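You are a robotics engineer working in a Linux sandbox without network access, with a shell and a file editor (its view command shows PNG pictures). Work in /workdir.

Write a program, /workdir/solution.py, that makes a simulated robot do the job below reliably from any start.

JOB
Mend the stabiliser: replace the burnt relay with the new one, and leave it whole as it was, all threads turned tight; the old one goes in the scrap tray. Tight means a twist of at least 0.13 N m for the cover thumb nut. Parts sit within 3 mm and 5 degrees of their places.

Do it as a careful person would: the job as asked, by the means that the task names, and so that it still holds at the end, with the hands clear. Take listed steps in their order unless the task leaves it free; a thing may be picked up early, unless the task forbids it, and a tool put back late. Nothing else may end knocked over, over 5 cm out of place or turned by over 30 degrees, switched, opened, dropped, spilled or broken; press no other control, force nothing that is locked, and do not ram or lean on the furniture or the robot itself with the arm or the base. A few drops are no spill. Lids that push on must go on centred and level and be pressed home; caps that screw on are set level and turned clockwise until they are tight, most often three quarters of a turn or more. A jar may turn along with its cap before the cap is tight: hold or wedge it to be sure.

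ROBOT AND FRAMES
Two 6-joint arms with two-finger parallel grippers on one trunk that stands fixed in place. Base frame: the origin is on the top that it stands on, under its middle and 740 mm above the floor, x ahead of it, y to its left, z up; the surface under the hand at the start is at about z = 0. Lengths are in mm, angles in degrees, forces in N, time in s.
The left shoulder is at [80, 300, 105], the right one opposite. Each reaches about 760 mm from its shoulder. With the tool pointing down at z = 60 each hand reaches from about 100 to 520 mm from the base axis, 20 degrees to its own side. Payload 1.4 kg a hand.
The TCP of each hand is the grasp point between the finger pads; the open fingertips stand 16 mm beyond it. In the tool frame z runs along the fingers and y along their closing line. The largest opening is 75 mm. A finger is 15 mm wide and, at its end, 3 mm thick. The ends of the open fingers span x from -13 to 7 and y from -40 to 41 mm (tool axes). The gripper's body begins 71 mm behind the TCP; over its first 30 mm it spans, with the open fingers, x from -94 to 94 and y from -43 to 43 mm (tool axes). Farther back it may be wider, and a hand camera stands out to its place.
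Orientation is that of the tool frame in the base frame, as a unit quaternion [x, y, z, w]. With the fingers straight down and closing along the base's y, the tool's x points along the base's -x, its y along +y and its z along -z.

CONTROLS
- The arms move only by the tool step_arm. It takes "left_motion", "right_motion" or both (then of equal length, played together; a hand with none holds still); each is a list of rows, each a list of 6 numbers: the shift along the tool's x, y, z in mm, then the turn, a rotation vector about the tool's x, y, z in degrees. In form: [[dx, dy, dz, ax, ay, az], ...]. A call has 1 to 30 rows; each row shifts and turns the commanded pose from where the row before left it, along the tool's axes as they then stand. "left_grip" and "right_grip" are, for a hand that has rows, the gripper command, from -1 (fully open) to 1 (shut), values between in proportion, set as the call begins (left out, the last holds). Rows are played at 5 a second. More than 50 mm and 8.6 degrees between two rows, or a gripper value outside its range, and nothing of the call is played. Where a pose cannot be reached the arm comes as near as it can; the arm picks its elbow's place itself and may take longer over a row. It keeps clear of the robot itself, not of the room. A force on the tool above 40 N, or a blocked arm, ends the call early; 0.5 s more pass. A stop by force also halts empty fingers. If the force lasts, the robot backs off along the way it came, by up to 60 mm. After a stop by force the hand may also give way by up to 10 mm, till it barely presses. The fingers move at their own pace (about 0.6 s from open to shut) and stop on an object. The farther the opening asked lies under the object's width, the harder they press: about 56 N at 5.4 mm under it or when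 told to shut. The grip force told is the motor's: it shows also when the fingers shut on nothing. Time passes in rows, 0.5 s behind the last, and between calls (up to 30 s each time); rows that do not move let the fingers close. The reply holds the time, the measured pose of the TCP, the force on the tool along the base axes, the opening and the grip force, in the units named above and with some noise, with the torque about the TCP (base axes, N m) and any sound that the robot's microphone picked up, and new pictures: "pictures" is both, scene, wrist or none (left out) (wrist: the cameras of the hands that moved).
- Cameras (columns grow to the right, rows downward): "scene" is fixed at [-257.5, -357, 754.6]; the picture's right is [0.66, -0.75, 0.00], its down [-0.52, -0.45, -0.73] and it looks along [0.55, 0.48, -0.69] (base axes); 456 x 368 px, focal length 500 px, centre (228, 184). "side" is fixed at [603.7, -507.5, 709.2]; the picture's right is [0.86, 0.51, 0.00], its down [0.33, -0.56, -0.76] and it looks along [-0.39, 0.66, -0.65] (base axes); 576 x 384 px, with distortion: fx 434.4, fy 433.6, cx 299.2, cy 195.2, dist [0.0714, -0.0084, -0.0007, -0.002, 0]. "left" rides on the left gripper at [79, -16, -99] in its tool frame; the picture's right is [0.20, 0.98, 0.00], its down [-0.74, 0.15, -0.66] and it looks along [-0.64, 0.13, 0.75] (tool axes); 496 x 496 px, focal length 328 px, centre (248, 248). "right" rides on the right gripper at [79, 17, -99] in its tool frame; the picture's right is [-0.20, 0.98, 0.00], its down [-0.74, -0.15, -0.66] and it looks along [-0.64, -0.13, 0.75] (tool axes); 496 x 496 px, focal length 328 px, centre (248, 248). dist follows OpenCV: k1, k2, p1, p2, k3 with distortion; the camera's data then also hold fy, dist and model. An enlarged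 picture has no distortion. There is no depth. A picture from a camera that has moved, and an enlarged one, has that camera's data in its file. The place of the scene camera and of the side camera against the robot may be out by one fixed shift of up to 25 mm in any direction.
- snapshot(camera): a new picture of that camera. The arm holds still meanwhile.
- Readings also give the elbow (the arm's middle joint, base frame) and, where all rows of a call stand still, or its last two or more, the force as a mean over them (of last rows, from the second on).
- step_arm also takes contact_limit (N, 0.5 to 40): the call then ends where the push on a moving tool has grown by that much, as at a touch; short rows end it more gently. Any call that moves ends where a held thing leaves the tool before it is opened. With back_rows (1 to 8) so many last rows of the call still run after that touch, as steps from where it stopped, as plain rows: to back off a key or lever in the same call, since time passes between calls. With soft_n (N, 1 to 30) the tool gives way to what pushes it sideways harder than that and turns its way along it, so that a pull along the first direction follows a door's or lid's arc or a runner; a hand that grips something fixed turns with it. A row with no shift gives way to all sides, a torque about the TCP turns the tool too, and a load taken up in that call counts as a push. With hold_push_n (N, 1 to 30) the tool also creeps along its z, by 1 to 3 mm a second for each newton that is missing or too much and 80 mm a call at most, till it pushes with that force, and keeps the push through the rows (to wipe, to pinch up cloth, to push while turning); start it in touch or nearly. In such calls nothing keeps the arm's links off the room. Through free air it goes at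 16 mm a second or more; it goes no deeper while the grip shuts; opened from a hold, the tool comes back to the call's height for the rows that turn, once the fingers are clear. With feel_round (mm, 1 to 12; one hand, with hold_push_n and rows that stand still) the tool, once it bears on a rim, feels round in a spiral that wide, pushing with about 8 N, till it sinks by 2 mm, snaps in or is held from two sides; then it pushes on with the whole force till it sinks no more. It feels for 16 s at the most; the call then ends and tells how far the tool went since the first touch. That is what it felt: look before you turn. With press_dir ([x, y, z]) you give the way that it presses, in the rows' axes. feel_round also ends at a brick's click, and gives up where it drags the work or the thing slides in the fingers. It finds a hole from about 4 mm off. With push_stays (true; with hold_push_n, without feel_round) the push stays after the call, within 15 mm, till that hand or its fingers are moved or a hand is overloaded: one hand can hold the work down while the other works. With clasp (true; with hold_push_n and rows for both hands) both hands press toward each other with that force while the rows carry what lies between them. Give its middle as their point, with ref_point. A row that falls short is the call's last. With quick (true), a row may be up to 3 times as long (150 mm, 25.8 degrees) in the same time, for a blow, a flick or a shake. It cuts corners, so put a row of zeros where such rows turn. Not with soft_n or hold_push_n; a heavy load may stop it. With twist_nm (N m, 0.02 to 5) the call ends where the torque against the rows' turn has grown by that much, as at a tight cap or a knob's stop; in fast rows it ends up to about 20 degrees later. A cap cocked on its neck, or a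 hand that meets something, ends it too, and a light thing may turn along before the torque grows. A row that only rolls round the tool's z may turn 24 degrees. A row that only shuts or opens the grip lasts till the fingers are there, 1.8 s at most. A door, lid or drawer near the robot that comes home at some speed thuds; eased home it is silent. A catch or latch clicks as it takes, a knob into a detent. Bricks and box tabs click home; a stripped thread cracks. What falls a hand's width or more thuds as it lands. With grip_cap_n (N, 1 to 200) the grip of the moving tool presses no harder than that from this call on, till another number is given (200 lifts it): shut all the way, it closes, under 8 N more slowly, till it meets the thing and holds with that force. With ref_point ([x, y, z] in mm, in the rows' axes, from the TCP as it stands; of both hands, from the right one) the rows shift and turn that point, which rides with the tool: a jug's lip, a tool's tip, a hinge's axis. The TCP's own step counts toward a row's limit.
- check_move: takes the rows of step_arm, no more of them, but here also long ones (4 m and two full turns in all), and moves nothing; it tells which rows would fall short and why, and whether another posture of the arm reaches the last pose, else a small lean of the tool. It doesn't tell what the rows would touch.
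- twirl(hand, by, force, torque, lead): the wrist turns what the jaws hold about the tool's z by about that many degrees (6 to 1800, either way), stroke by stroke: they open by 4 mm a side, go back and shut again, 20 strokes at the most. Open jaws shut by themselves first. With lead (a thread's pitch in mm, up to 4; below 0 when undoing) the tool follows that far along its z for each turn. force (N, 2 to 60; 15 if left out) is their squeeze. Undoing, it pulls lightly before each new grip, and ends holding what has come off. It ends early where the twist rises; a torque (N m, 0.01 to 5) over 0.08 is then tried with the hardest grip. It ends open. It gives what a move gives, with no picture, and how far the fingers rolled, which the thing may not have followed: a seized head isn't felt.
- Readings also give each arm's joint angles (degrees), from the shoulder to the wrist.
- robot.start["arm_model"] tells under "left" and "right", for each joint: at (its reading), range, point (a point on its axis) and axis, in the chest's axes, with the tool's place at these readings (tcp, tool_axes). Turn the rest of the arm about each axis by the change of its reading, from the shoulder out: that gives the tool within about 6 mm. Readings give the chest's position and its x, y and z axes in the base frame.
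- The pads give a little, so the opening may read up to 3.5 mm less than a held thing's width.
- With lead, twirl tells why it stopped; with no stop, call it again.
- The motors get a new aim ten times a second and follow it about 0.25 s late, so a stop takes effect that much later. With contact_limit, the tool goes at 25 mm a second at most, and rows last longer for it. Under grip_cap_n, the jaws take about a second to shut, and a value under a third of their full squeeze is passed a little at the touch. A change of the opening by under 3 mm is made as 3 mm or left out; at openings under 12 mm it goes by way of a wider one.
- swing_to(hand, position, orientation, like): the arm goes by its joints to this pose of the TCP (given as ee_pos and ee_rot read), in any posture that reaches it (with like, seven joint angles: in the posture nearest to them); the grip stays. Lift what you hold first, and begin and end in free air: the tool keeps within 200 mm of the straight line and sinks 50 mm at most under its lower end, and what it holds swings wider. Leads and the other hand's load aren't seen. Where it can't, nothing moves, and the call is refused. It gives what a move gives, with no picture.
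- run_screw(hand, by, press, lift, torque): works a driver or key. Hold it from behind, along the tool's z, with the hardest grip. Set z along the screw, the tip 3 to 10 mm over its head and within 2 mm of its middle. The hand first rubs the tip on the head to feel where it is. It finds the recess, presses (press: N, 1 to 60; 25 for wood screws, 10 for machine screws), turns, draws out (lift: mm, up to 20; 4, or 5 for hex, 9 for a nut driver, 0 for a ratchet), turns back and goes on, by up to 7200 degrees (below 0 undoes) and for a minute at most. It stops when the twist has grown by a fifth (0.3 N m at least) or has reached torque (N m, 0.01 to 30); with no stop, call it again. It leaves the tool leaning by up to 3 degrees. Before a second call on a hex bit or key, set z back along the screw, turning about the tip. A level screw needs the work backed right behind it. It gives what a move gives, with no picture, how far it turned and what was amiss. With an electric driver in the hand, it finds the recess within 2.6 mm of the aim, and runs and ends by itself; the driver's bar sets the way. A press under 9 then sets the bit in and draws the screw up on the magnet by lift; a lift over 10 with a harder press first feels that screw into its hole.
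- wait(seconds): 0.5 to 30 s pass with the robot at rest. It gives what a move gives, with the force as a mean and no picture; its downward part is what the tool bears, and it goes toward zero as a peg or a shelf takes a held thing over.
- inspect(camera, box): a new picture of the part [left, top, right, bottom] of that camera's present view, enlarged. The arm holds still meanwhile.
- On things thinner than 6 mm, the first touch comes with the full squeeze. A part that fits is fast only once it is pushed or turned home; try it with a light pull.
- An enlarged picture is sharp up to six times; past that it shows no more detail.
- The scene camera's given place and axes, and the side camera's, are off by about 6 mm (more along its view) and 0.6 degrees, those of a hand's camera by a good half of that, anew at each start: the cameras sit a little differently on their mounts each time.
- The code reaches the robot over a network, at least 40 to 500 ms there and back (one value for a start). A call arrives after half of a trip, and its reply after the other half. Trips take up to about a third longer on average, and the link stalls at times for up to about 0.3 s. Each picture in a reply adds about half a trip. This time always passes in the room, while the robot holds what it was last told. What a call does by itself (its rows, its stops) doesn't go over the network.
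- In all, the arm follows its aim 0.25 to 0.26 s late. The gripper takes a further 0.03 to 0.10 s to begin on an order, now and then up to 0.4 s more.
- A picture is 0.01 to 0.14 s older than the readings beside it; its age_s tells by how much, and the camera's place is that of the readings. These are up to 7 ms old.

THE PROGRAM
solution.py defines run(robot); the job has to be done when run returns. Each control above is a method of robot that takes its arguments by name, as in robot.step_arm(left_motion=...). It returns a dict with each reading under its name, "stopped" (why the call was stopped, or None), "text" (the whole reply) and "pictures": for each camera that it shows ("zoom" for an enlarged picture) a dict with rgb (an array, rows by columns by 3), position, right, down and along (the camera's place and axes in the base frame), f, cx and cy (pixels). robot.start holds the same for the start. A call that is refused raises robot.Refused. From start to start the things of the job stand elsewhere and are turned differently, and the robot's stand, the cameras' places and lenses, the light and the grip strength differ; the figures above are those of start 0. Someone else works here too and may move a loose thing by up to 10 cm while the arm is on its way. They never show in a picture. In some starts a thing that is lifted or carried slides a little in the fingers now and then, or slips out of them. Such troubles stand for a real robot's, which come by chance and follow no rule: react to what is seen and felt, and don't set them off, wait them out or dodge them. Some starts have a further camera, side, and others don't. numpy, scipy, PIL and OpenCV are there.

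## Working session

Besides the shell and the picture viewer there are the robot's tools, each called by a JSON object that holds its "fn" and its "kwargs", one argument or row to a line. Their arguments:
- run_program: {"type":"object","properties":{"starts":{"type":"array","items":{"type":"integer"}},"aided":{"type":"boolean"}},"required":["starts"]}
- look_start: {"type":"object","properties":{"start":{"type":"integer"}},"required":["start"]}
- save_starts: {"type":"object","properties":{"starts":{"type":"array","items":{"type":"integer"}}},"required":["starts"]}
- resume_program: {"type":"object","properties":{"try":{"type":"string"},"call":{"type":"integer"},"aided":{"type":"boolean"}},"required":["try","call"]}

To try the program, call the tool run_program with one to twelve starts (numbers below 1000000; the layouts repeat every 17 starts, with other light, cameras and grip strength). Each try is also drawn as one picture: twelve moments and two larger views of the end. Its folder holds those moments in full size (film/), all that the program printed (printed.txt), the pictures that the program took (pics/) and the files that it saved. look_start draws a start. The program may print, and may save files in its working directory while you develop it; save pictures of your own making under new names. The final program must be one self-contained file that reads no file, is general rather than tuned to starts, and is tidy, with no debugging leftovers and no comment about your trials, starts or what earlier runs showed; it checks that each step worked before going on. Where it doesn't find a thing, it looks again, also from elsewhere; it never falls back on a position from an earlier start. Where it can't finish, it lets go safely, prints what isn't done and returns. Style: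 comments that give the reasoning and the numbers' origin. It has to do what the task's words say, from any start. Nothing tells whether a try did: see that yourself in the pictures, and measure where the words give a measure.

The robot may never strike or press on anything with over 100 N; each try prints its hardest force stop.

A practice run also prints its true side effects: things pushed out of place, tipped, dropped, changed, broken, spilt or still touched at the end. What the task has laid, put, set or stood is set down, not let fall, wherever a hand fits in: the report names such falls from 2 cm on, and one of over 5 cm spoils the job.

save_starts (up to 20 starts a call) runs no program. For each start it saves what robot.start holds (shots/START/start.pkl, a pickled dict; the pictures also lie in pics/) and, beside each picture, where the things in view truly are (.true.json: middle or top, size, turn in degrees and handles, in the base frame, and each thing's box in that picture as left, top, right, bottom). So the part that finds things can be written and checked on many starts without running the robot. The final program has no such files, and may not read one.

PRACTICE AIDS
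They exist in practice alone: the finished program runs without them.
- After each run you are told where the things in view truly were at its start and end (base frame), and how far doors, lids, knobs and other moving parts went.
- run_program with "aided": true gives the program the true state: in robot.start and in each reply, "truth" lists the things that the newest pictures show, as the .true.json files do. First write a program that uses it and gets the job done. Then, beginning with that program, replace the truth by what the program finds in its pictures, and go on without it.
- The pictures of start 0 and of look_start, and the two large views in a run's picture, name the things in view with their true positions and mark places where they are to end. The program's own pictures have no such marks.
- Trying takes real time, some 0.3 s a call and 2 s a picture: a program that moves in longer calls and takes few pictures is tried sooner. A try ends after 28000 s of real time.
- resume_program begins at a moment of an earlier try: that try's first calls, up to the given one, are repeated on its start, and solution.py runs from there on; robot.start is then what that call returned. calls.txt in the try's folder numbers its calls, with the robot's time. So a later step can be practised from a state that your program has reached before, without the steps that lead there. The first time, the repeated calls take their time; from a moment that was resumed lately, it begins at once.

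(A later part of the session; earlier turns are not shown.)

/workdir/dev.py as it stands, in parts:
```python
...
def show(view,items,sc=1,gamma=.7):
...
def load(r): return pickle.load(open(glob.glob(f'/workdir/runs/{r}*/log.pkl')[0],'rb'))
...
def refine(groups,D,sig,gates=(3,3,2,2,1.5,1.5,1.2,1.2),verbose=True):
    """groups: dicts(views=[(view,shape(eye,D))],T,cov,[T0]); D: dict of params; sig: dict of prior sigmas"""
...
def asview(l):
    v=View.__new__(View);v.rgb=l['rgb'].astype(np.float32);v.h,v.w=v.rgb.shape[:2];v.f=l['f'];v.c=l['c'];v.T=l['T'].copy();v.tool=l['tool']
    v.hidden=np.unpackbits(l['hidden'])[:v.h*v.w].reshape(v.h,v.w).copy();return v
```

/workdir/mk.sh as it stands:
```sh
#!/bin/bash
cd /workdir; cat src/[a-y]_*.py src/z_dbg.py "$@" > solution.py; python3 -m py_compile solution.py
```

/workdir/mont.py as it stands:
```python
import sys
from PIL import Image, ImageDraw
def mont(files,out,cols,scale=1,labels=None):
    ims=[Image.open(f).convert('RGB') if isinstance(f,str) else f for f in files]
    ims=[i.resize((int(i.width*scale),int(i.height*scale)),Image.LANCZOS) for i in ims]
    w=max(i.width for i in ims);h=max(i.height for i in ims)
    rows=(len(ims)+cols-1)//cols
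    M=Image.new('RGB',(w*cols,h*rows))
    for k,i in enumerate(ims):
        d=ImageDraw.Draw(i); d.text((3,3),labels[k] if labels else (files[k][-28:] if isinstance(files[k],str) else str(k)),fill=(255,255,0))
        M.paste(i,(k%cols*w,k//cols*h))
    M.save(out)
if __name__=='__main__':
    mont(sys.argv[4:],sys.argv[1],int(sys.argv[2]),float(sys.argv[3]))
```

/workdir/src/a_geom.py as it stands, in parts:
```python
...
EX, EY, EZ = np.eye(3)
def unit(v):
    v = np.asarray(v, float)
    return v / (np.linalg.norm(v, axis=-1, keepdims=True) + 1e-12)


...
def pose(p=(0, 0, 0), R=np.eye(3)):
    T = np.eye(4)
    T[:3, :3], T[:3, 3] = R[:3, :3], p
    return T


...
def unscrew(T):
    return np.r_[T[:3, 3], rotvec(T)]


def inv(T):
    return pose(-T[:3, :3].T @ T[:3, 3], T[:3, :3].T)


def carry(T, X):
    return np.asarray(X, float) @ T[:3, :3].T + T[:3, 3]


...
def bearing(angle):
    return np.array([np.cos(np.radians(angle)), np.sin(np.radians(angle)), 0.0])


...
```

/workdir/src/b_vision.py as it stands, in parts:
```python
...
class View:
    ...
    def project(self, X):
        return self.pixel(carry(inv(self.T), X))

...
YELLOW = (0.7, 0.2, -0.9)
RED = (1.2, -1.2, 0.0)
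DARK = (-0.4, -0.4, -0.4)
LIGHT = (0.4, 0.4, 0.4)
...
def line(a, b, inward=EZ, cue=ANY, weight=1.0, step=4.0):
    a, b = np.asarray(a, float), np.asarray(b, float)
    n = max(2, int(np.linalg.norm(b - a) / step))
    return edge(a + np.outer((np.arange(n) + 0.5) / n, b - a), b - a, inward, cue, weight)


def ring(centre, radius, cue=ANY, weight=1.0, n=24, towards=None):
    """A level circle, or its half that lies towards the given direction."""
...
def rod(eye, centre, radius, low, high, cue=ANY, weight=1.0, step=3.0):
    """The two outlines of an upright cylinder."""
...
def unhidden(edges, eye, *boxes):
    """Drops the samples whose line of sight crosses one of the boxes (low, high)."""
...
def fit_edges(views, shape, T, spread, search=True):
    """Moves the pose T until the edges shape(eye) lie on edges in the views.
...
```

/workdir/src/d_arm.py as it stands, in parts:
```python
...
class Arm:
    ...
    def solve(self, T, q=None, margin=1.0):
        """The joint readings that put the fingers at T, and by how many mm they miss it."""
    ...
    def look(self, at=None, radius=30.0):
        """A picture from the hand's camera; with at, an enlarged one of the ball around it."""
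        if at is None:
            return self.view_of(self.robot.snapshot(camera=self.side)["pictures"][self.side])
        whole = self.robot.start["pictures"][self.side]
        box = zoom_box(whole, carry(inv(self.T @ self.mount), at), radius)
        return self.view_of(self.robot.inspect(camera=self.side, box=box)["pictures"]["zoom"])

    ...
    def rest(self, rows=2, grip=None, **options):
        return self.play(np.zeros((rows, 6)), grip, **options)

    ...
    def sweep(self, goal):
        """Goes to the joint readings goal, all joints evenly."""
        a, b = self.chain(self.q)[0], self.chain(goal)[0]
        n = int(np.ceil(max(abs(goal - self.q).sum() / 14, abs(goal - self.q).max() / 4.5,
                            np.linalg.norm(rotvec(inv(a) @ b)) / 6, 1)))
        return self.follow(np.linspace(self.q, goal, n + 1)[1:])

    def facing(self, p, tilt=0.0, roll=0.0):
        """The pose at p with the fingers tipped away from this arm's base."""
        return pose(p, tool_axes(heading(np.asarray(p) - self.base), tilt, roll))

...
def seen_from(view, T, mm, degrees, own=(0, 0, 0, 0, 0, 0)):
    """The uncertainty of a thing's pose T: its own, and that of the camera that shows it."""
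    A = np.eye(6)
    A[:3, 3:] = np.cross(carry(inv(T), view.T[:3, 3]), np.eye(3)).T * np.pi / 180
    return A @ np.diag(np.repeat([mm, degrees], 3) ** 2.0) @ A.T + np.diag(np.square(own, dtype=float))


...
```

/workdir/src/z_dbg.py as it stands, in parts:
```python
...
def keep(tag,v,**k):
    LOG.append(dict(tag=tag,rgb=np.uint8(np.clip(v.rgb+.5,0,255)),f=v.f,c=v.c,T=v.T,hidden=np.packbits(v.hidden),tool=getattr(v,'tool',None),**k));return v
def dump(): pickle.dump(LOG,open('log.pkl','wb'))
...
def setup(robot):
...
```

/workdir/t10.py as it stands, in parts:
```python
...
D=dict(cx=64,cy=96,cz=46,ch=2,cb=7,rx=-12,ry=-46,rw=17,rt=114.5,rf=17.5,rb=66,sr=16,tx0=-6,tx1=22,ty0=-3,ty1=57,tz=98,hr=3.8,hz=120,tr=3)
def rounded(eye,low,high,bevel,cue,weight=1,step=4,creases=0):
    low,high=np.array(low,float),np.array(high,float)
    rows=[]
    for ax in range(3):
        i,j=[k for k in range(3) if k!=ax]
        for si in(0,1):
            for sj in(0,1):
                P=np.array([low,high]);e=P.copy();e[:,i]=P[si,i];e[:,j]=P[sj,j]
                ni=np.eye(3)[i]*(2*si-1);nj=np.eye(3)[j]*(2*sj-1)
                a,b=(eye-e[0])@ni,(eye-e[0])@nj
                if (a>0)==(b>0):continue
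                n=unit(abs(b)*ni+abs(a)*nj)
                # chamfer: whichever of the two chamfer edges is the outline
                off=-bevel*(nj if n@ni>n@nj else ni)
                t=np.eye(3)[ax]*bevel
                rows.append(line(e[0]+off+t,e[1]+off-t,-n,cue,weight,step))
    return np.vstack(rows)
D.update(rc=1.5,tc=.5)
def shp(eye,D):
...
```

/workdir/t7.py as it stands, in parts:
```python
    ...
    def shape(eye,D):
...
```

View /workdir/v/a.png

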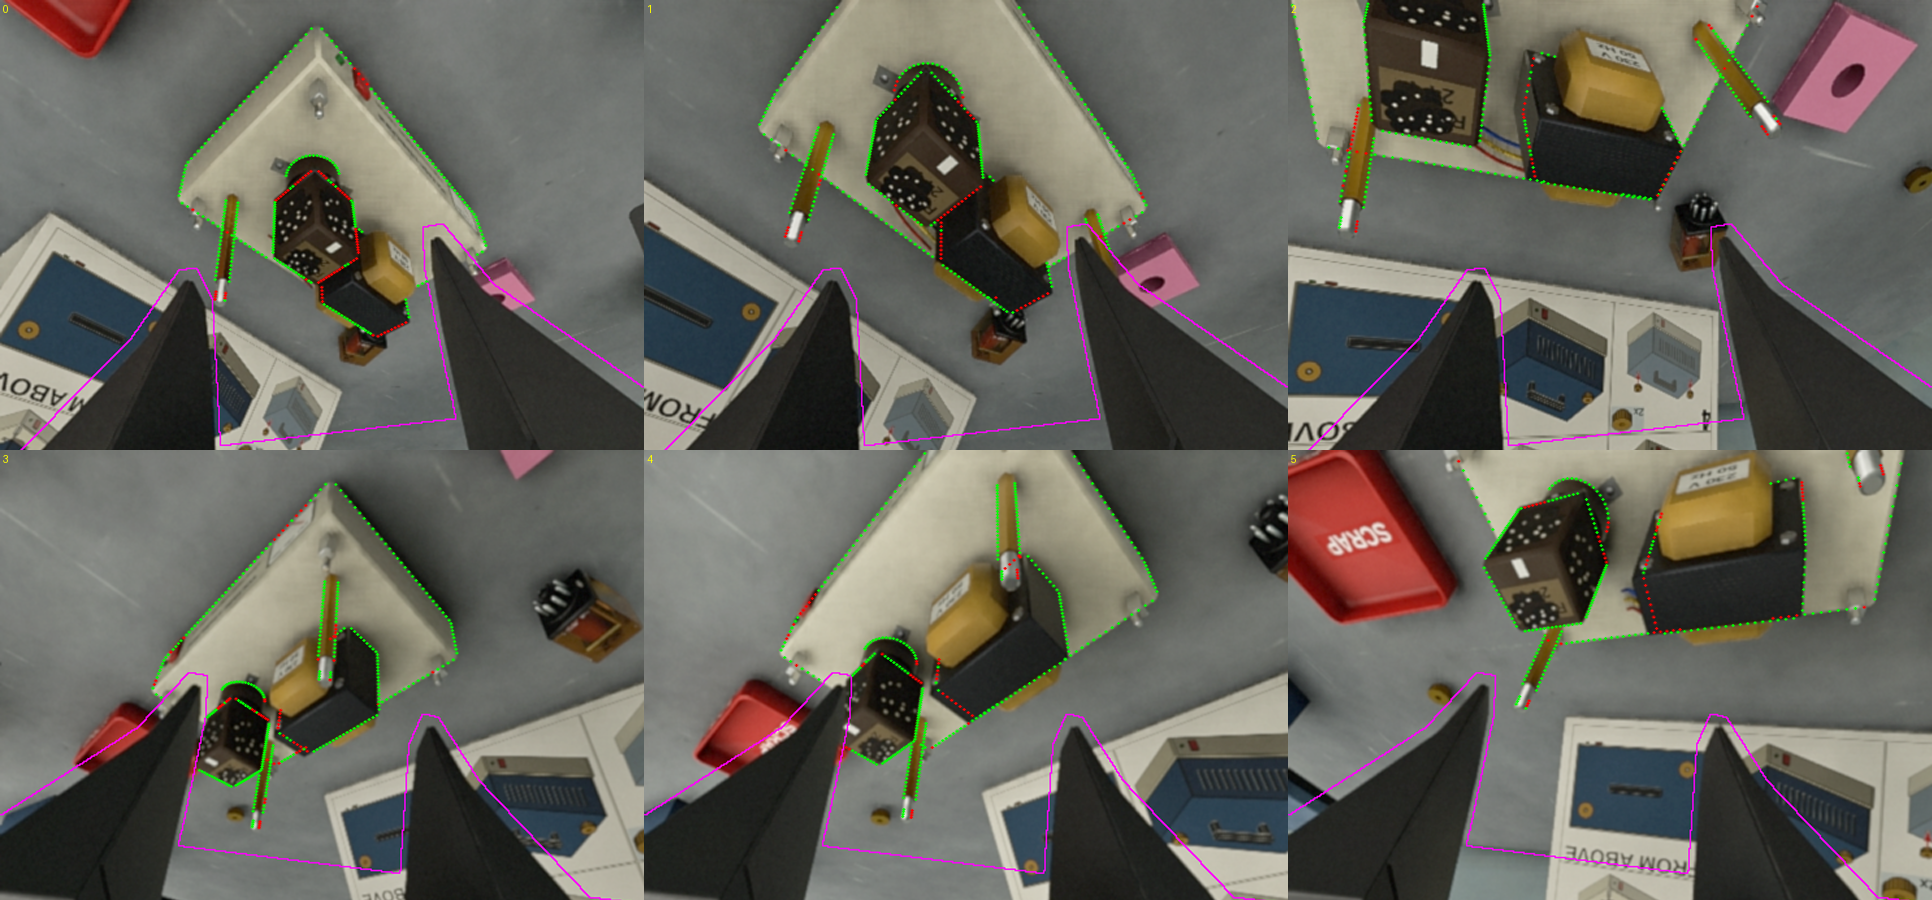

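```bash
cd /workdir; cat > t11.py <<'E'
from dev import *
src=open('t10.py').read();exec(src[src.index('def rounded'):src.index('D.update(rc')])
D=dict(w=17.5,b=2,top=47.3,fw=17.5,fh=4,br=14,bz=-4,sr=4,sz=-19,pr=8.7,pz=-16,cx=4,cr=8,pw=1.2,fb=.5)
def shp(eye,D):
    case=((-17,-17,0),(17,17,47))
    rows=[unhidden(rounded(eye,(-D['w'],-D['w'],2),(D['w'],D['w'],D['top']),D['b'],YELLOW,1,2.01),eye,((-20,-20,-1),(20,20,5))),
          unhidden(rounded(eye,(-D['fw'],-D['fw'],0),(D['fw'],D['fw'],D['fh']),D['fb'],DARK,1,2.01),eye,((-19,-19,3),(19,19,47)),((-13,-13,-18),(13,13,-.5)))]
    o=np.zeros(3)
    low=[ring(D['bz']*EZ,D['br'],DARK,n=40,towards=eye*np.sign(eye[2]+4)) if eye[2]>-4 else np.zeros((0,13)),rod(eye,o,D['br'],-3.5,-.5,DARK,1,1.2),rod(eye,o,D['sr'],-18,-16,DARK,1,1),
         ring(D['sz']*EZ,D['sr']-.7,DARK,n=16,towards=eye*np.sign(eye[2]+19))]
    for k in range(8):
        c=D['pr']*bearing(22.5+45*k)
        if bearing(22.5+45*k)@unit(eye*[1,1,0])>-.4: low.append(rod(eye,c,D['pw'],-14,-7,LIGHT,.5,2))
    rows.append(unhidden(np.vstack(low),eye,case))
    rows.append(unhidden(rod(eye,np.array([D['cx'],0,0]),D['cr'],10,32,RED,.5,2),eye,((-17,-17,0),(17,17,4))))
    return np.vstack(rows)
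def lying(c,yaw):
    z=bearing(yaw);x=bearing(yaw-90);return pose(np.r_[c[0],c[1],17.5]-14*z,np.c_[x,np.cross(z,x),z])
G=[]
for s in (0,4,5,9,13):
    L=[l for l in load(f'010_start{s}') if l['tag']=='rz'];t=L[0]['truth'];T=lying(t['centre'],t['yaw'])
    for l in L:
        v=asview(l);f=fit_edges([v],lambda e:shp(e,D),T,seen_from(v,T,6,1.5,[0,0,0,0,3,0]))
        print(s,round(f.quality,2),unscrew(inv(T)@f.T))
        if f.quality>.4:G.append(dict(views=[(v,shp)],T=f.T,cov=seen_from(v,f.T,2,.5)))
D=refine(G,D,{k:2 for k in D},gates=(8,6,5,4,3,3,2,2,1.5,1.5,1.2,1.2))
ims=[show(g['views'][0][0],[(lambda e:shp(e,D),g['T'])],1) for g in G[:24:2]]
mont(ims,'v/a.png',4,1)
pickle.dump([(g['views'][0][0],g['T']) for g in G],open('relayviews.pkl','wb'))
E
python3 t11.py
```

```text
0 0.65 [-1.61  2.11 -5.54  0.06  0.36  0.33]
0 0.54 [-2.64  1.59 -6.47 -0.23  1.05  0.11]
0 0.59 [-2.21  0.57 -5.62 -0.21  0.54  1.07]
0 0.47 [-1.63  2.07 -6.11 -1.04  0.21  0.66]
0 0.63 [-0.58  0.78 -3.99 -1.31 -0.66  0.44]
0 0.73 [-0.87  1.84 -5.7  -0.21  0.65  0.63]
4 0.55 [ 3.61  1.96  3.14  0.75  0.15 -0.32]
4 0.57 [ 4.18  8.76  0.03 -1.51  0.71  1.52]
4 0.53 [ 3.45 -0.74  4.35  0.14 -0.22 -1.32]
4 0.45 [ 3.82 -3.96  6.2  -0.11  0.15  0.29]
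4 0.55 [ 3.62  4.66  8.12  0.47 -0.61  1.77]
4 0.57 [ 3.28  1.57  2.22  0.73  0.07 -0.35]
5 0.58 [ 6.32  0.2   1.01 -0.08 -1.   -0.45]
5 0.64 [ 6.1   3.35  1.05 -0.26 -0.79 -0.84]
5 0.58 [ 8.05  4.32 -0.81  1.2  -1.29 -0.03]
5 0.53 [ 7.15  2.57  0.11  0.41 -0.4  -0.46]
5 0.72 [ 8.64  2.81 -0.27  0.16 -1.06 -0.07]
5 0.49 [ 5.62 -1.56  3.83 -0.29 -0.88 -0.35]
9 0.77 [ 4.55  2.75  4.29 -0.16  1.43  0.69]
9 0.69 [ 2.87  0.92  4.7   0.4   1.44 -0.03]
9 0.59 [ 4.95  0.96  4.32 -0.4   0.34  0.67]
9 0.63 [ 3.34  1.69  4.48  0.46  1.29 -0.48]
9 0.56 [ 2.32  7.73  5.78 -0.07  1.26 -2.35]
9 0.8 [ 5.51  2.33  4.28 -0.41  1.51  0.75]
13 0.7 [-6.78  0.99 -8.03 -0.35 -2.27  0.32]
13 0.6 [-8.44 -0.79 -9.55 -1.01 -1.99  0.94]
13 0.55 [-6.17  0.59 -8.24 -0.81 -2.79  0.98]
13 0.53 [-7.    2.98 -8.45  0.82 -2.28  0.24]
13 0.54 [-7.29  3.75 -8.73  0.2  -2.29 -1.05]
13 0.47 [-8.45 13.07  7.33 -1.03 -3.11 -0.11]
rms 0.293 w=17.29(0.03) b=1.30(0.07) top=47.60(0.09) fw=17.36(0.04) fh=4.00(2.00) br=14.54(0.05) bz=-4.14(0.05) sr=3.72(0.03) sz=-18.23(0.06) pr=8.90(0.03) pz=-16.00(2.00) cx=3.94(0.03) cr=8.78(0.03) pw=0.90(0.02) fb=0.45(0.09)
```

View /workdir/v/a.png

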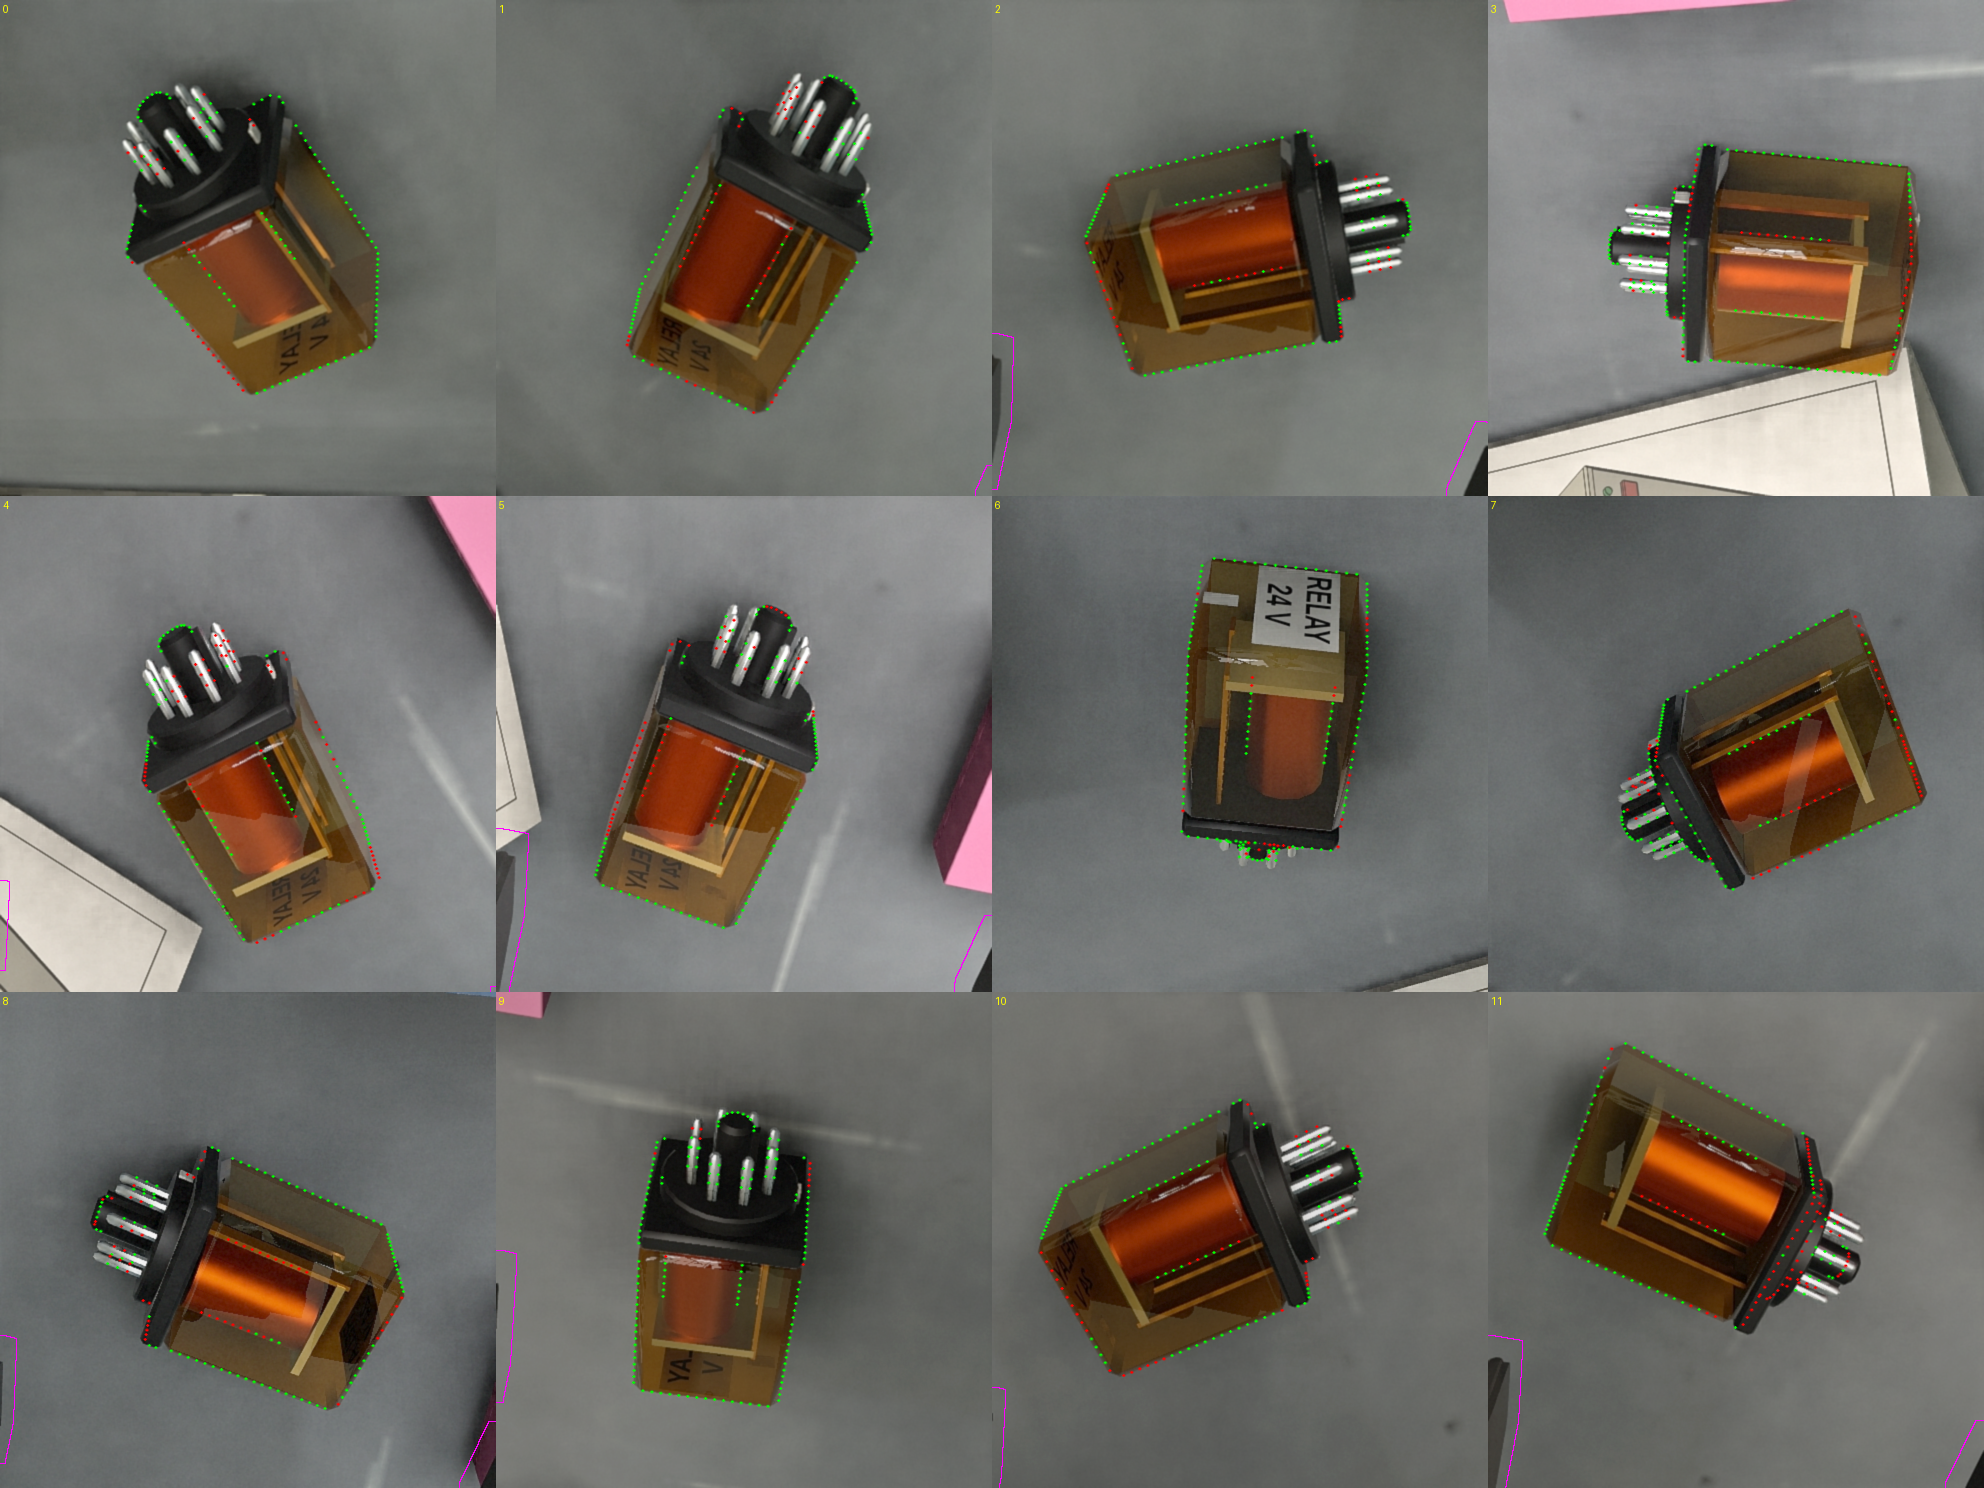

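```bash
cd /workdir; mkdir -p old; cp -r src old/src1; cat > x/e6.py <<'E'
def run(robot):
  try:
    L,R,S=setup(robot)
    for a in(L,R):a.sweep(a.solve(a.facing(a.base+[200,0,260],25))[0])
    R.sweep(R.solve(R.facing(np.array([250,-130,290.]),40))[0]);R.rest(1)
    for p,t,r in(([260,150,200],20,0),([260,150,200],20,90),([260,150,200],20,-90),([200,170,200],20,45)):
        L.sweep(L.solve(L.facing(np.array(p,float),t,r))[0]);L.rest(1)
        keep('h',R.look(),L=L.T,q=L.q+L.zero)
    L.sweep(L.solve(L.facing(L.base+[200,0,260],25))[0])
    for p,t in(([70,-150,250],30),([60,-130,330],60)):
        R.sweep(R.solve(R.facing(np.array(p,float),t))[0]);R.rest(1);keep('m',R.look(),L=L.T,q=L.q+L.zero)
    R.sweep(R.solve(R.facing(R.base+[200,0,260],25))[0])
    for p,t in(([140,150,250],30),([130,130,330],60)):
        L.sweep(L.solve(L.facing(np.array(p,float),t))[0]);L.rest(1);keep('m',L.look())
    L.sweep(L.solve(L.facing(L.base+[200,0,260],25))[0])
    R.sweep(R.solve(R.facing(np.array([300,-200,330.]),65))[0]);R.rest(1)
    q=R.q.copy();q[0]=-10;q[4]=150;R.sweep(q);keep('s',R.look())
    q[4]=30;R.sweep(q);keep('s',R.look())
  finally: dump()
E
./mk.sh x/e6.py
```

```text
(no output)
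```

{"fn": "run_program", "kwargs": {
  "starts": [9],
  "aided": true
}}

```text
start 9: the program ran to its end; ended at 114 s after 70 calls; force stops 0; side effects: none; picture: runs/011_start9/film.png
truly, at the start (base frame, mm): stabiliser cover middle [253.0, 10.0, 99.0], turned -90.0 degrees; new relay middle [303.0, 280.0, 18.0], turned 1.0 degrees; cover thumb nut middle [289.0, -62.0, 129.0], turned -90.0 degrees; cover thumb nut middle [217.0, 82.0, 129.0], turned -90.0 degrees; scrap top [238.0, -220.0, 4.0], turned -90.0 degrees; scrap tray middle [238.0, -220.0, 13.0], turned -90.0 degrees; relay holder middle [223.0, 210.0, 10.0], turned -90.0 degrees; voltage stabiliser middle [253.0, 10.0, 67.0], turned -90.0 degrees; leaflet middle [601.0, -28.0, 133.0], turned -97.0 degrees
truly, at the end (base frame, mm): stabiliser cover middle [253.0, 10.0, 99.0], turned -90.0 degrees; new relay middle [303.0, 280.0, 18.0], turned 1.0 degrees; cover thumb nut middle [289.0, -62.0, 129.0], turned -90.0 degrees; cover thumb nut middle [217.0, 82.0, 129.0], turned -90.0 degrees; scrap top [238.0, -220.0, 4.0], turned -90.0 degrees; relay holder middle [223.0, 210.0, 10.0], turned -90.0 degrees; scrap tray middle [238.0, -220.0, 13.0], turned -90.0 degrees; voltage stabiliser middle [253.0, 10.0, 67.0], turned -90.0 degrees
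left 1.0 [ 0.8 -5.7 -1.8 -0.5 -0.   0.2]
right 0.989247311827957 [ 5.3 -1.4 -0.3  0.4  0.  -0.1]
[256.8   5.1   0.    0.    0.   -1.5] [ 0.5 -0.   0.4 -1.9 -0.3  2.7] [-2.   0.4  0.4  1.9  0.9  2. ] [np.float64(0.93), np.float64(0.96), np.float64(0.93), np.float64(0.89), np.float64(0.96), np.float64(0.96), np.float64(0.96), np.float64(0.89)]
```

```bash
cd /workdir; cat > t12.py <<'E'
from dev import *
L=load('011')
def wire(im,v,T,lo,hi,col):
    P=np.array([[x,y,z] for x in(lo[0],hi[0]) for y in(lo[1],hi[1]) for z in(lo[2],hi[2])],float);uv=v.project(carry(T,P))
    for i in range(8):
        for b in(1,2,4):
            if not i&b:cv2.line(im,tuple(np.int32(uv[i]*16)),tuple(np.int32(uv[i|b]*16)),col,1,cv2.LINE_AA,4)
ims=[]
for l in L:
    if l['tag'] in'hms':
        v=asview(l);im=(255*(v.rgb/255)**.55).astype(np.uint8).copy()
        if l['tag']=='h':
            wire(im,v,l['L'],(-85,-55,-100),(10,55,-71),(255,0,0));wire(im,v,l['L'],(69,-30,-122),(99,0,-92),(0,255,0));wire(im,v,l['L'],(-75,-31,-200),(-13,31,-100),(0,0,255))
        if l['tag']=='m':
            wire(im,v,np.eye(4),(-25,-45,0),(65,45,50),(255,0,0))
            for z in(100,200,300,400):wire(im,v,np.eye(4),(-20,-20,z),(20,20,z),(0,255,0))
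        ims.append(Image.fromarray(im).rotate(180))
mont(ims,'v/a.png',4,1)
E
python3 t12.py
```

```text
(no output)
```

View /workdir/v/a.png

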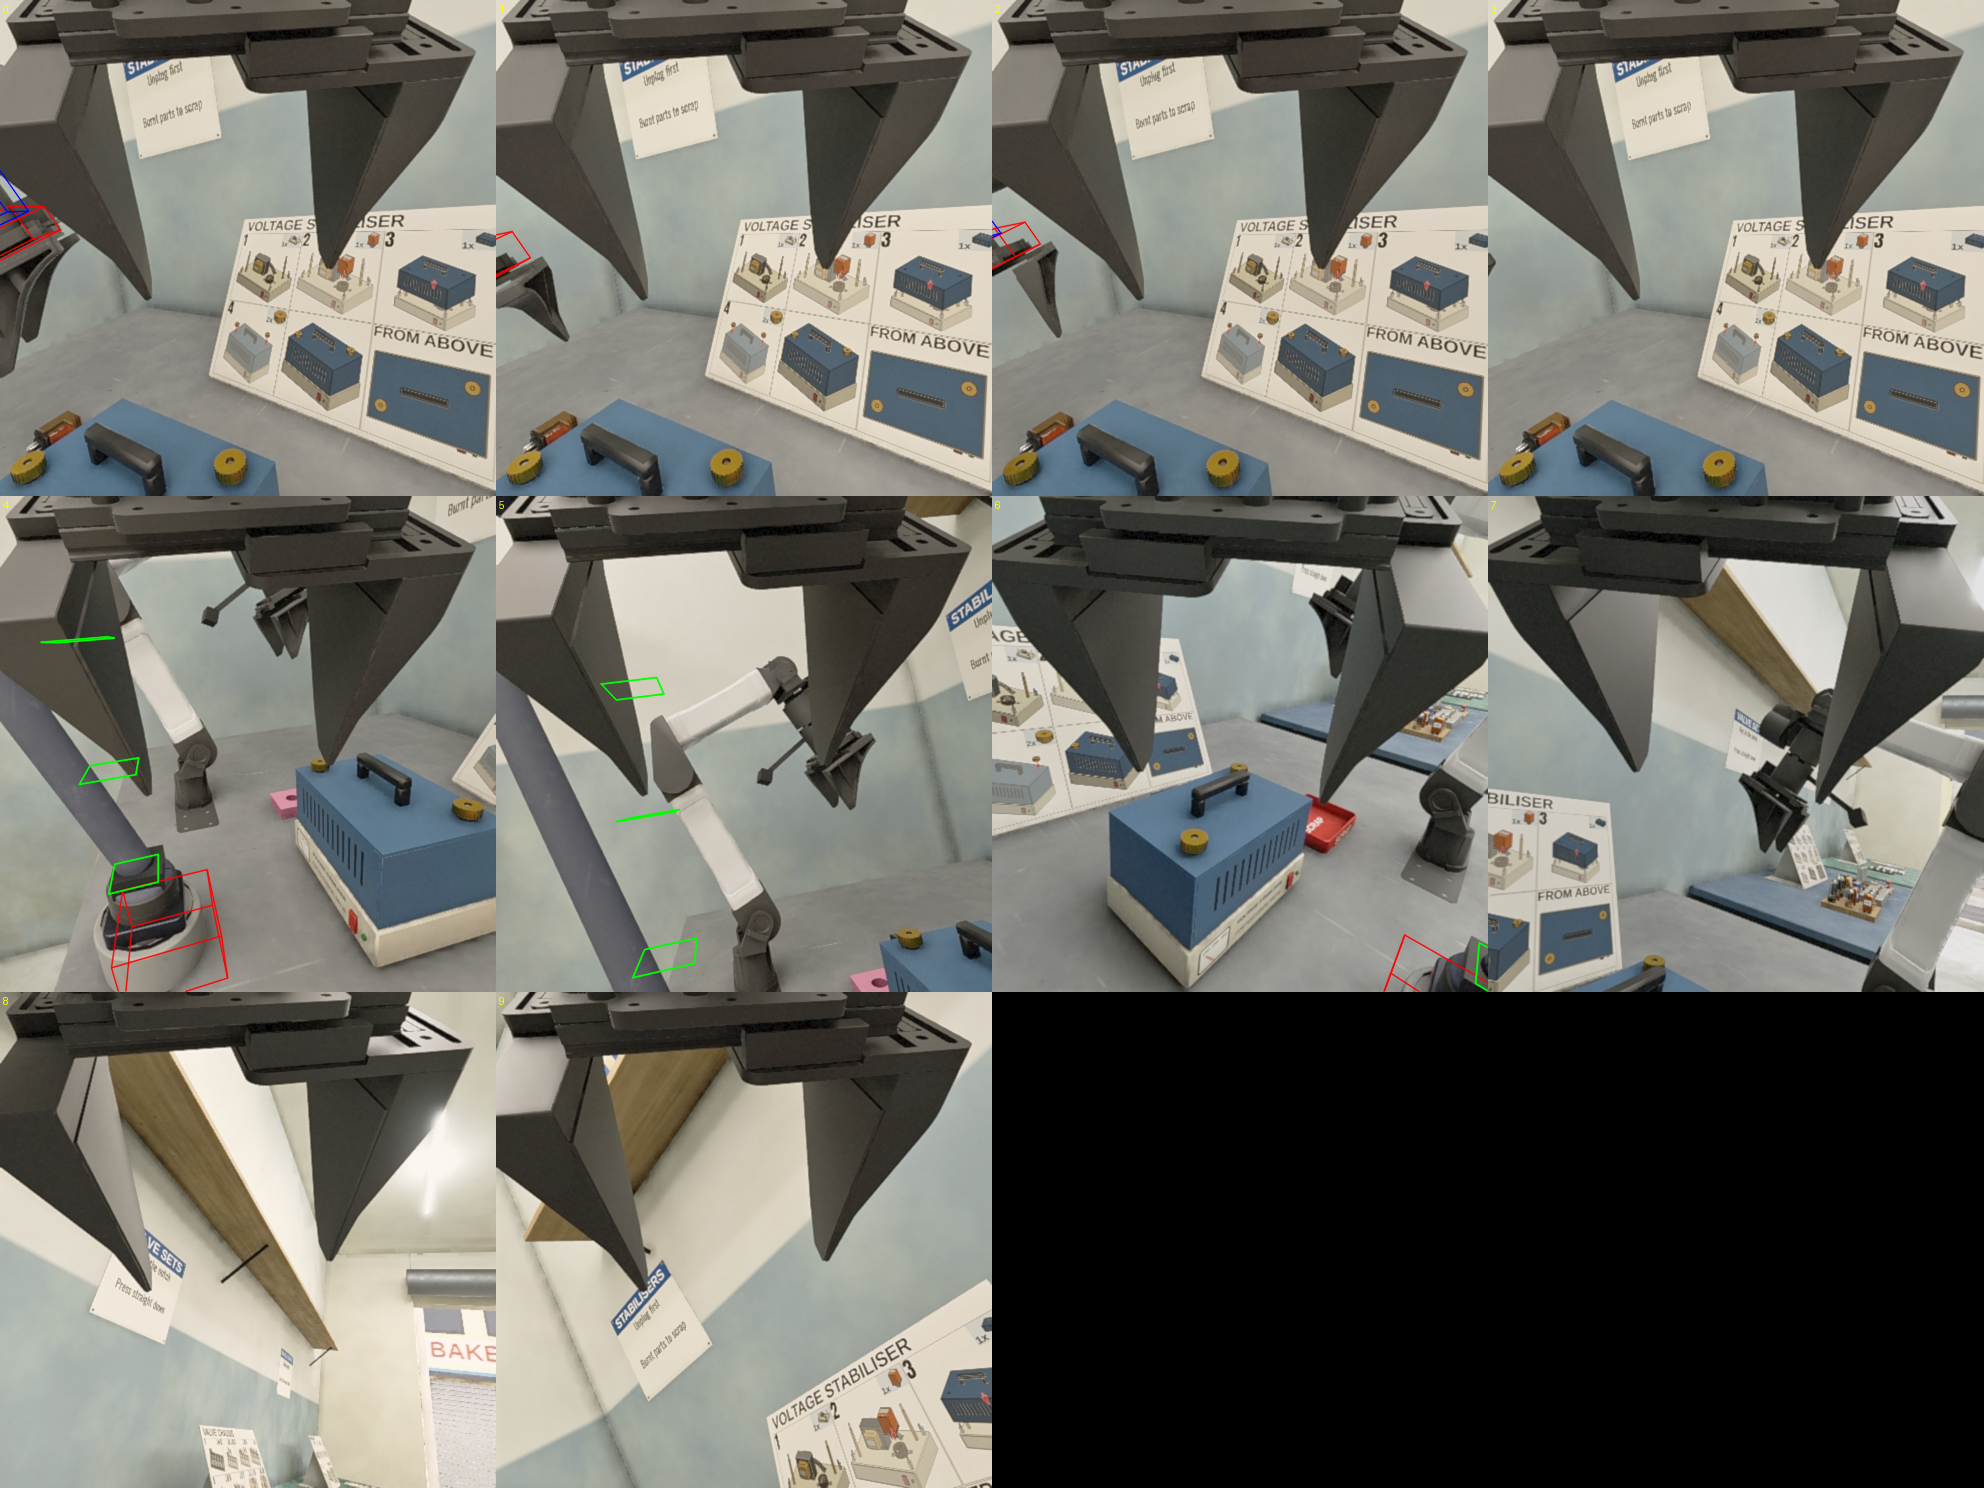

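```bash
cd /workdir; cat > src/a_geom.py <<'E'
import cv2
import numpy as np
from scipy import ndimage
from scipy.optimize import least_squares
from scipy.spatial.transform import Rotation

# ---------------------------------------------------------------- geometry
# Poses are 4 x 4 matrices, lengths are in mm and angles in degrees. Most of these helpers also
# take whole arrays, so that thousands of poses can be weighed at once.

EX, EY, EZ = np.eye(3)
norm, inv = np.linalg.norm, np.linalg.inv


def unit(v):
    v = np.asarray(v, float)
    return v / (norm(v, axis=-1, keepdims=True) + 1e-12)


def vector(x=0.0, y=0.0, z=0.0):
    return np.stack(np.broadcast_arrays(x, y, z), -1).astype(float)


def grid(*axes):
    """Every combination of the values, as one flat array for each axis."""
    return [a.ravel().astype(float) for a in np.meshgrid(*axes, indexing="ij")]


def turn(v):
    v = np.radians(np.asarray(v, float))
    return Rotation.from_rotvec(v.reshape(-1, 3)).as_matrix().reshape(v.shape + (3,))


def rotvec(R):
    R = np.asarray(R)[..., :3, :3]
    return np.degrees(Rotation.from_matrix(R.reshape(-1, 3, 3)).as_rotvec()).reshape(R.shape[:-1])


def pose(p=(0, 0, 0), R=np.eye(3)):
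    p, R = np.asarray(p, float), np.asarray(R)[..., :3, :3]
    T = np.zeros(np.broadcast_shapes(p.shape[:-1], R.shape[:-2]) + (4, 4))
    T[..., :3, :3], T[..., :3, 3], T[..., 3, 3] = R, p, 1
    return T


def place(T):
    return T[..., :3, 3]


def shift(x=0.0, y=0.0, z=0.0):
    return pose(vector(x, y, z))


def spin(x=0.0, y=0.0, z=0.0):
    return pose(R=turn(vector(x, y, z)))


def screw(d):
    """The pose with the shift d[:3] and the rotation vector d[3:]."""
    d = np.asarray(d, float)
    return pose(d[..., :3], turn(d[..., 3:]))


def unscrew(T):
    return np.concatenate([place(T), rotvec(T)], -1)


def carry(T, X):
    X = np.asarray(X, float)
    return X @ np.swapaxes(T[..., :3, :3], -1, -2) + (T[..., None, :3, 3] if X.ndim > 1 else place(T))


def heading(v):
    return np.degrees(np.arctan2(v[..., 1], v[..., 0]))


def bearing(angle):
    return vector(np.cos(np.radians(angle)), np.sin(np.radians(angle)))


def wrap(angle, period=360.0):
    return (angle + period / 2) % period - period / 2


def between(a, b):
    return np.degrees(np.arccos(np.clip((unit(a) * unit(b)).sum(-1), -1, 1)))


def corners(low, high, bevel=0.0):
    """The corners of a box; with bevel, those of a box whose edges are cut back by that much."""
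    middle, half = np.add(high, low) / 2, np.subtract(high, low) / 2
    signs = vector(*grid(*[(-1, 1)] * 3))
    return np.vstack([middle + signs * (half - bevel * (1 - axis)) for axis in np.eye(3)[:3 if bevel else 1]])

E
cat > src/d_arm.py <<'E'

# -------------------------------------------------------------- kinematics

def tool_pose(p, yaw, tilt=0.0, roll=0.0):
    """Fingers down at p, tipped by tilt towards the heading yaw and rolled about themselves."""
    return pose(p) @ spin(z=yaw) @ spin(y=180 - np.asarray(tilt)) @ spin(z=roll)


class Chain:
    """An arm's geometry: a turret, three joints that pitch, one that swings the hand sideways and
    one that rolls it. The last two axes meet in the wrist, so the joints can be solved directly."""

    def __init__(self, start, side):
        model = start["arm_model"][side]
        self.joints = [i for i, (low, high) in enumerate(model["range"]) if high > low]
        chest = pose(start["chest position"], np.array(start["chest axes"]).T)
        self.home = np.array(model["at"])[self.joints]
        self.low, self.high = np.array(model["range"])[self.joints].T
        self.points = points = carry(chest, np.array(model["point"])[self.joints])
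        self.axes = axes = unit(np.array(model["axis"])[self.joints] @ chest[:3, :3].T)
        self.tool = chest @ pose(model["tcp"], turn(rotvec(np.array(model["tool_axes"]).T)))
        self.base = points[0] * [1, 1, 0]
        self.twists = np.zeros((6, 4, 4))
        self.twists[:, :3, :3] = np.cross(np.eye(3), axes[:, None])
        self.twists[:, :3, 3] = np.cross(points, axes)
        self.wrist = points[5] + axes[5] * ((points[4] - points[5]) @ axes[5])
        self.lengths = norm(np.diff([*points[1:4], self.wrist], axis=0), axis=1)
        self.signs = np.sign([axes[0, 2], 1, 1, 1, axes[4] @ np.cross(self.tool[:3, 2], axes[3]),
                              axes[5] @ self.tool[:3, 2]])
        self.offsets = self.home - self.signs * self.angles(self.tool)[0]

    def links(self, q):
        """What the joint angles q do to each link, from where it is in the model's own posture."""
        a = np.radians(q - self.home)[..., None, None]
        steps = np.eye(4) + np.sin(a) * self.twists + (1 - np.cos(a)) * (self.twists @ self.twists)
        links = [steps[..., 0, :, :]]
        for j in range(1, 6):
            links.append(links[-1] @ steps[..., j, :, :])
        return links

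    def forward(self, q):
        return self.links(q)[5] @ self.tool

    def angles(self, T):
        """The six angles of the posture with the elbow up, and by how many mm the arm is too short."""
        wrist, z = carry(T @ inv(self.tool), self.wrist), T[..., :3, 2]
        yaw = heading(wrist - self.base)
        out, across = bearing(yaw), bearing(yaw + 90)
        swing = np.arcsin(np.clip((z * across).sum(-1), -1, 1))
        pitch = np.arctan2((z * out).sum(-1), z[..., 2]) % (2 * np.pi)
        upper, fore, last = self.lengths
        r = norm((wrist - self.base)[..., :2], axis=-1) - last * np.sin(pitch)
        r = r - norm((self.points[1] - self.base)[:2])
        h = wrist[..., 2] - last * np.cos(pitch) - self.points[1, 2]
        span = np.hypot(r, h)
        elbow = np.arccos(np.clip((span ** 2 - upper ** 2 - fore ** 2) / (2 * upper * fore), -1, 1))
        shoulder = np.arctan2(r, h) - np.arctan2(fore * np.sin(elbow), upper + fore * np.cos(elbow))
        roll = np.arctan2((T[..., :3, 0] * across).sum(-1), (T[..., :3, 1] * across).sum(-1))
        angles = np.degrees([shoulder, elbow, pitch - shoulder - elbow, swing, roll])
        return np.stack([yaw, *angles], -1), np.maximum(span - upper - fore, 0)

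    def backward(self, T):
        angles, short = self.angles(T)
        return self.offsets + self.signs * angles, short

    def slack(self, q):
        """How many degrees the joint nearest to its end stop has left."""
        return np.minimum(q - self.low, self.high - q).min(-1)

E
cat > t13.py <<'E'
import pickle,time
exec(open('src/a_geom.py').read()+open('src/d_arm.py').read())
np.set_printoptions(precision=2,suppress=True,linewidth=170)
for i in(0,1,16):
  s=pickle.load(open(f'shots/{i}/start.pkl','rb'))
  for side in('left','right'):
    c=Chain(s,side);rng=np.random.default_rng(0)
    q=rng.uniform([-90,-30,30,-60,20,-118],[90,70,130,88,160,118],(10000,6))
    t=time.time();T=c.forward(q);t1=time.time();q2,sh=c.backward(T);t2=time.time()
    ok=(carry(T@inv(c.tool),c.wrist)-c.base);ok=(norm(ok[:,:2],axis=1)>80)&(abs(wrap(heading(ok)-c.signs[0]*q[:,0]))<20)
    print(c.signs,c.offsets,c.lengths,np.percentile(abs(q2-q)[ok],99,axis=0),np.percentile(abs(unscrew(inv(T)@c.forward(q2)))[ok],99,axis=0),round(t1-t,3),round(t2-t1,3))
E
python3 t13.py
```

```text
[-1.  1.  1.  1.  1. -1.] [  0.    -0.01  13.79 -13.79  90.     0.01] [263.99 252.24  74.04] [0.01 0.03 0.05 0.04 0.01 0.02] [0.07 0.07 0.06 0.   0.   0.  ] 0.026 0.005
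[ 1.  1.  1.  1. -1.  1.] [ -0.     0.02  13.73 -13.75  90.    -0.  ] [264.04 252.24  74.01] [0.01 0.01 0.01 0.03 0.01 0.02] [0.02 0.03 0.02 0.01 0.01 0.01] 0.013 0.005
[-1.  1.  1.  1.  1. -1.] [ -0.01   0.02  13.73 -13.76  90.01  -0.01] [264.02 252.32  74.04] [0.   0.02 0.04 0.03 0.   0.01] [0.07 0.07 0.05 0.   0.   0.  ] 0.018 0.004
[ 1.  1.  1.  1. -1.  1.] [  0.     0.03  13.74 -13.76  90.     0.01] [263.98 252.32  73.92] [0.01 0.04 0.08 0.05 0.01 0.02] [0.11 0.12 0.09 0.01 0.01 0.01] 0.01 0.004
[-1.  1.  1.  1.  1. -1.] [  0.    -0.01  13.77 -13.76  90.     0.  ] [264.04 252.23  74.01] [0.01 0.01 0.01 0.02 0.01 0.02] [0.04 0.04 0.02 0.   0.   0.01] 0.009 0.004
[ 1.  1.  1.  1. -1.  1.] [  0.     0.01  13.72 -13.74  90.     0.  ] [264.07 252.25  74.01] [0.01 0.02 0.04 0.04 0.01 0.02] [0.05 0.05 0.05 0.01 0.01 0.01] 0.008 0.004
```

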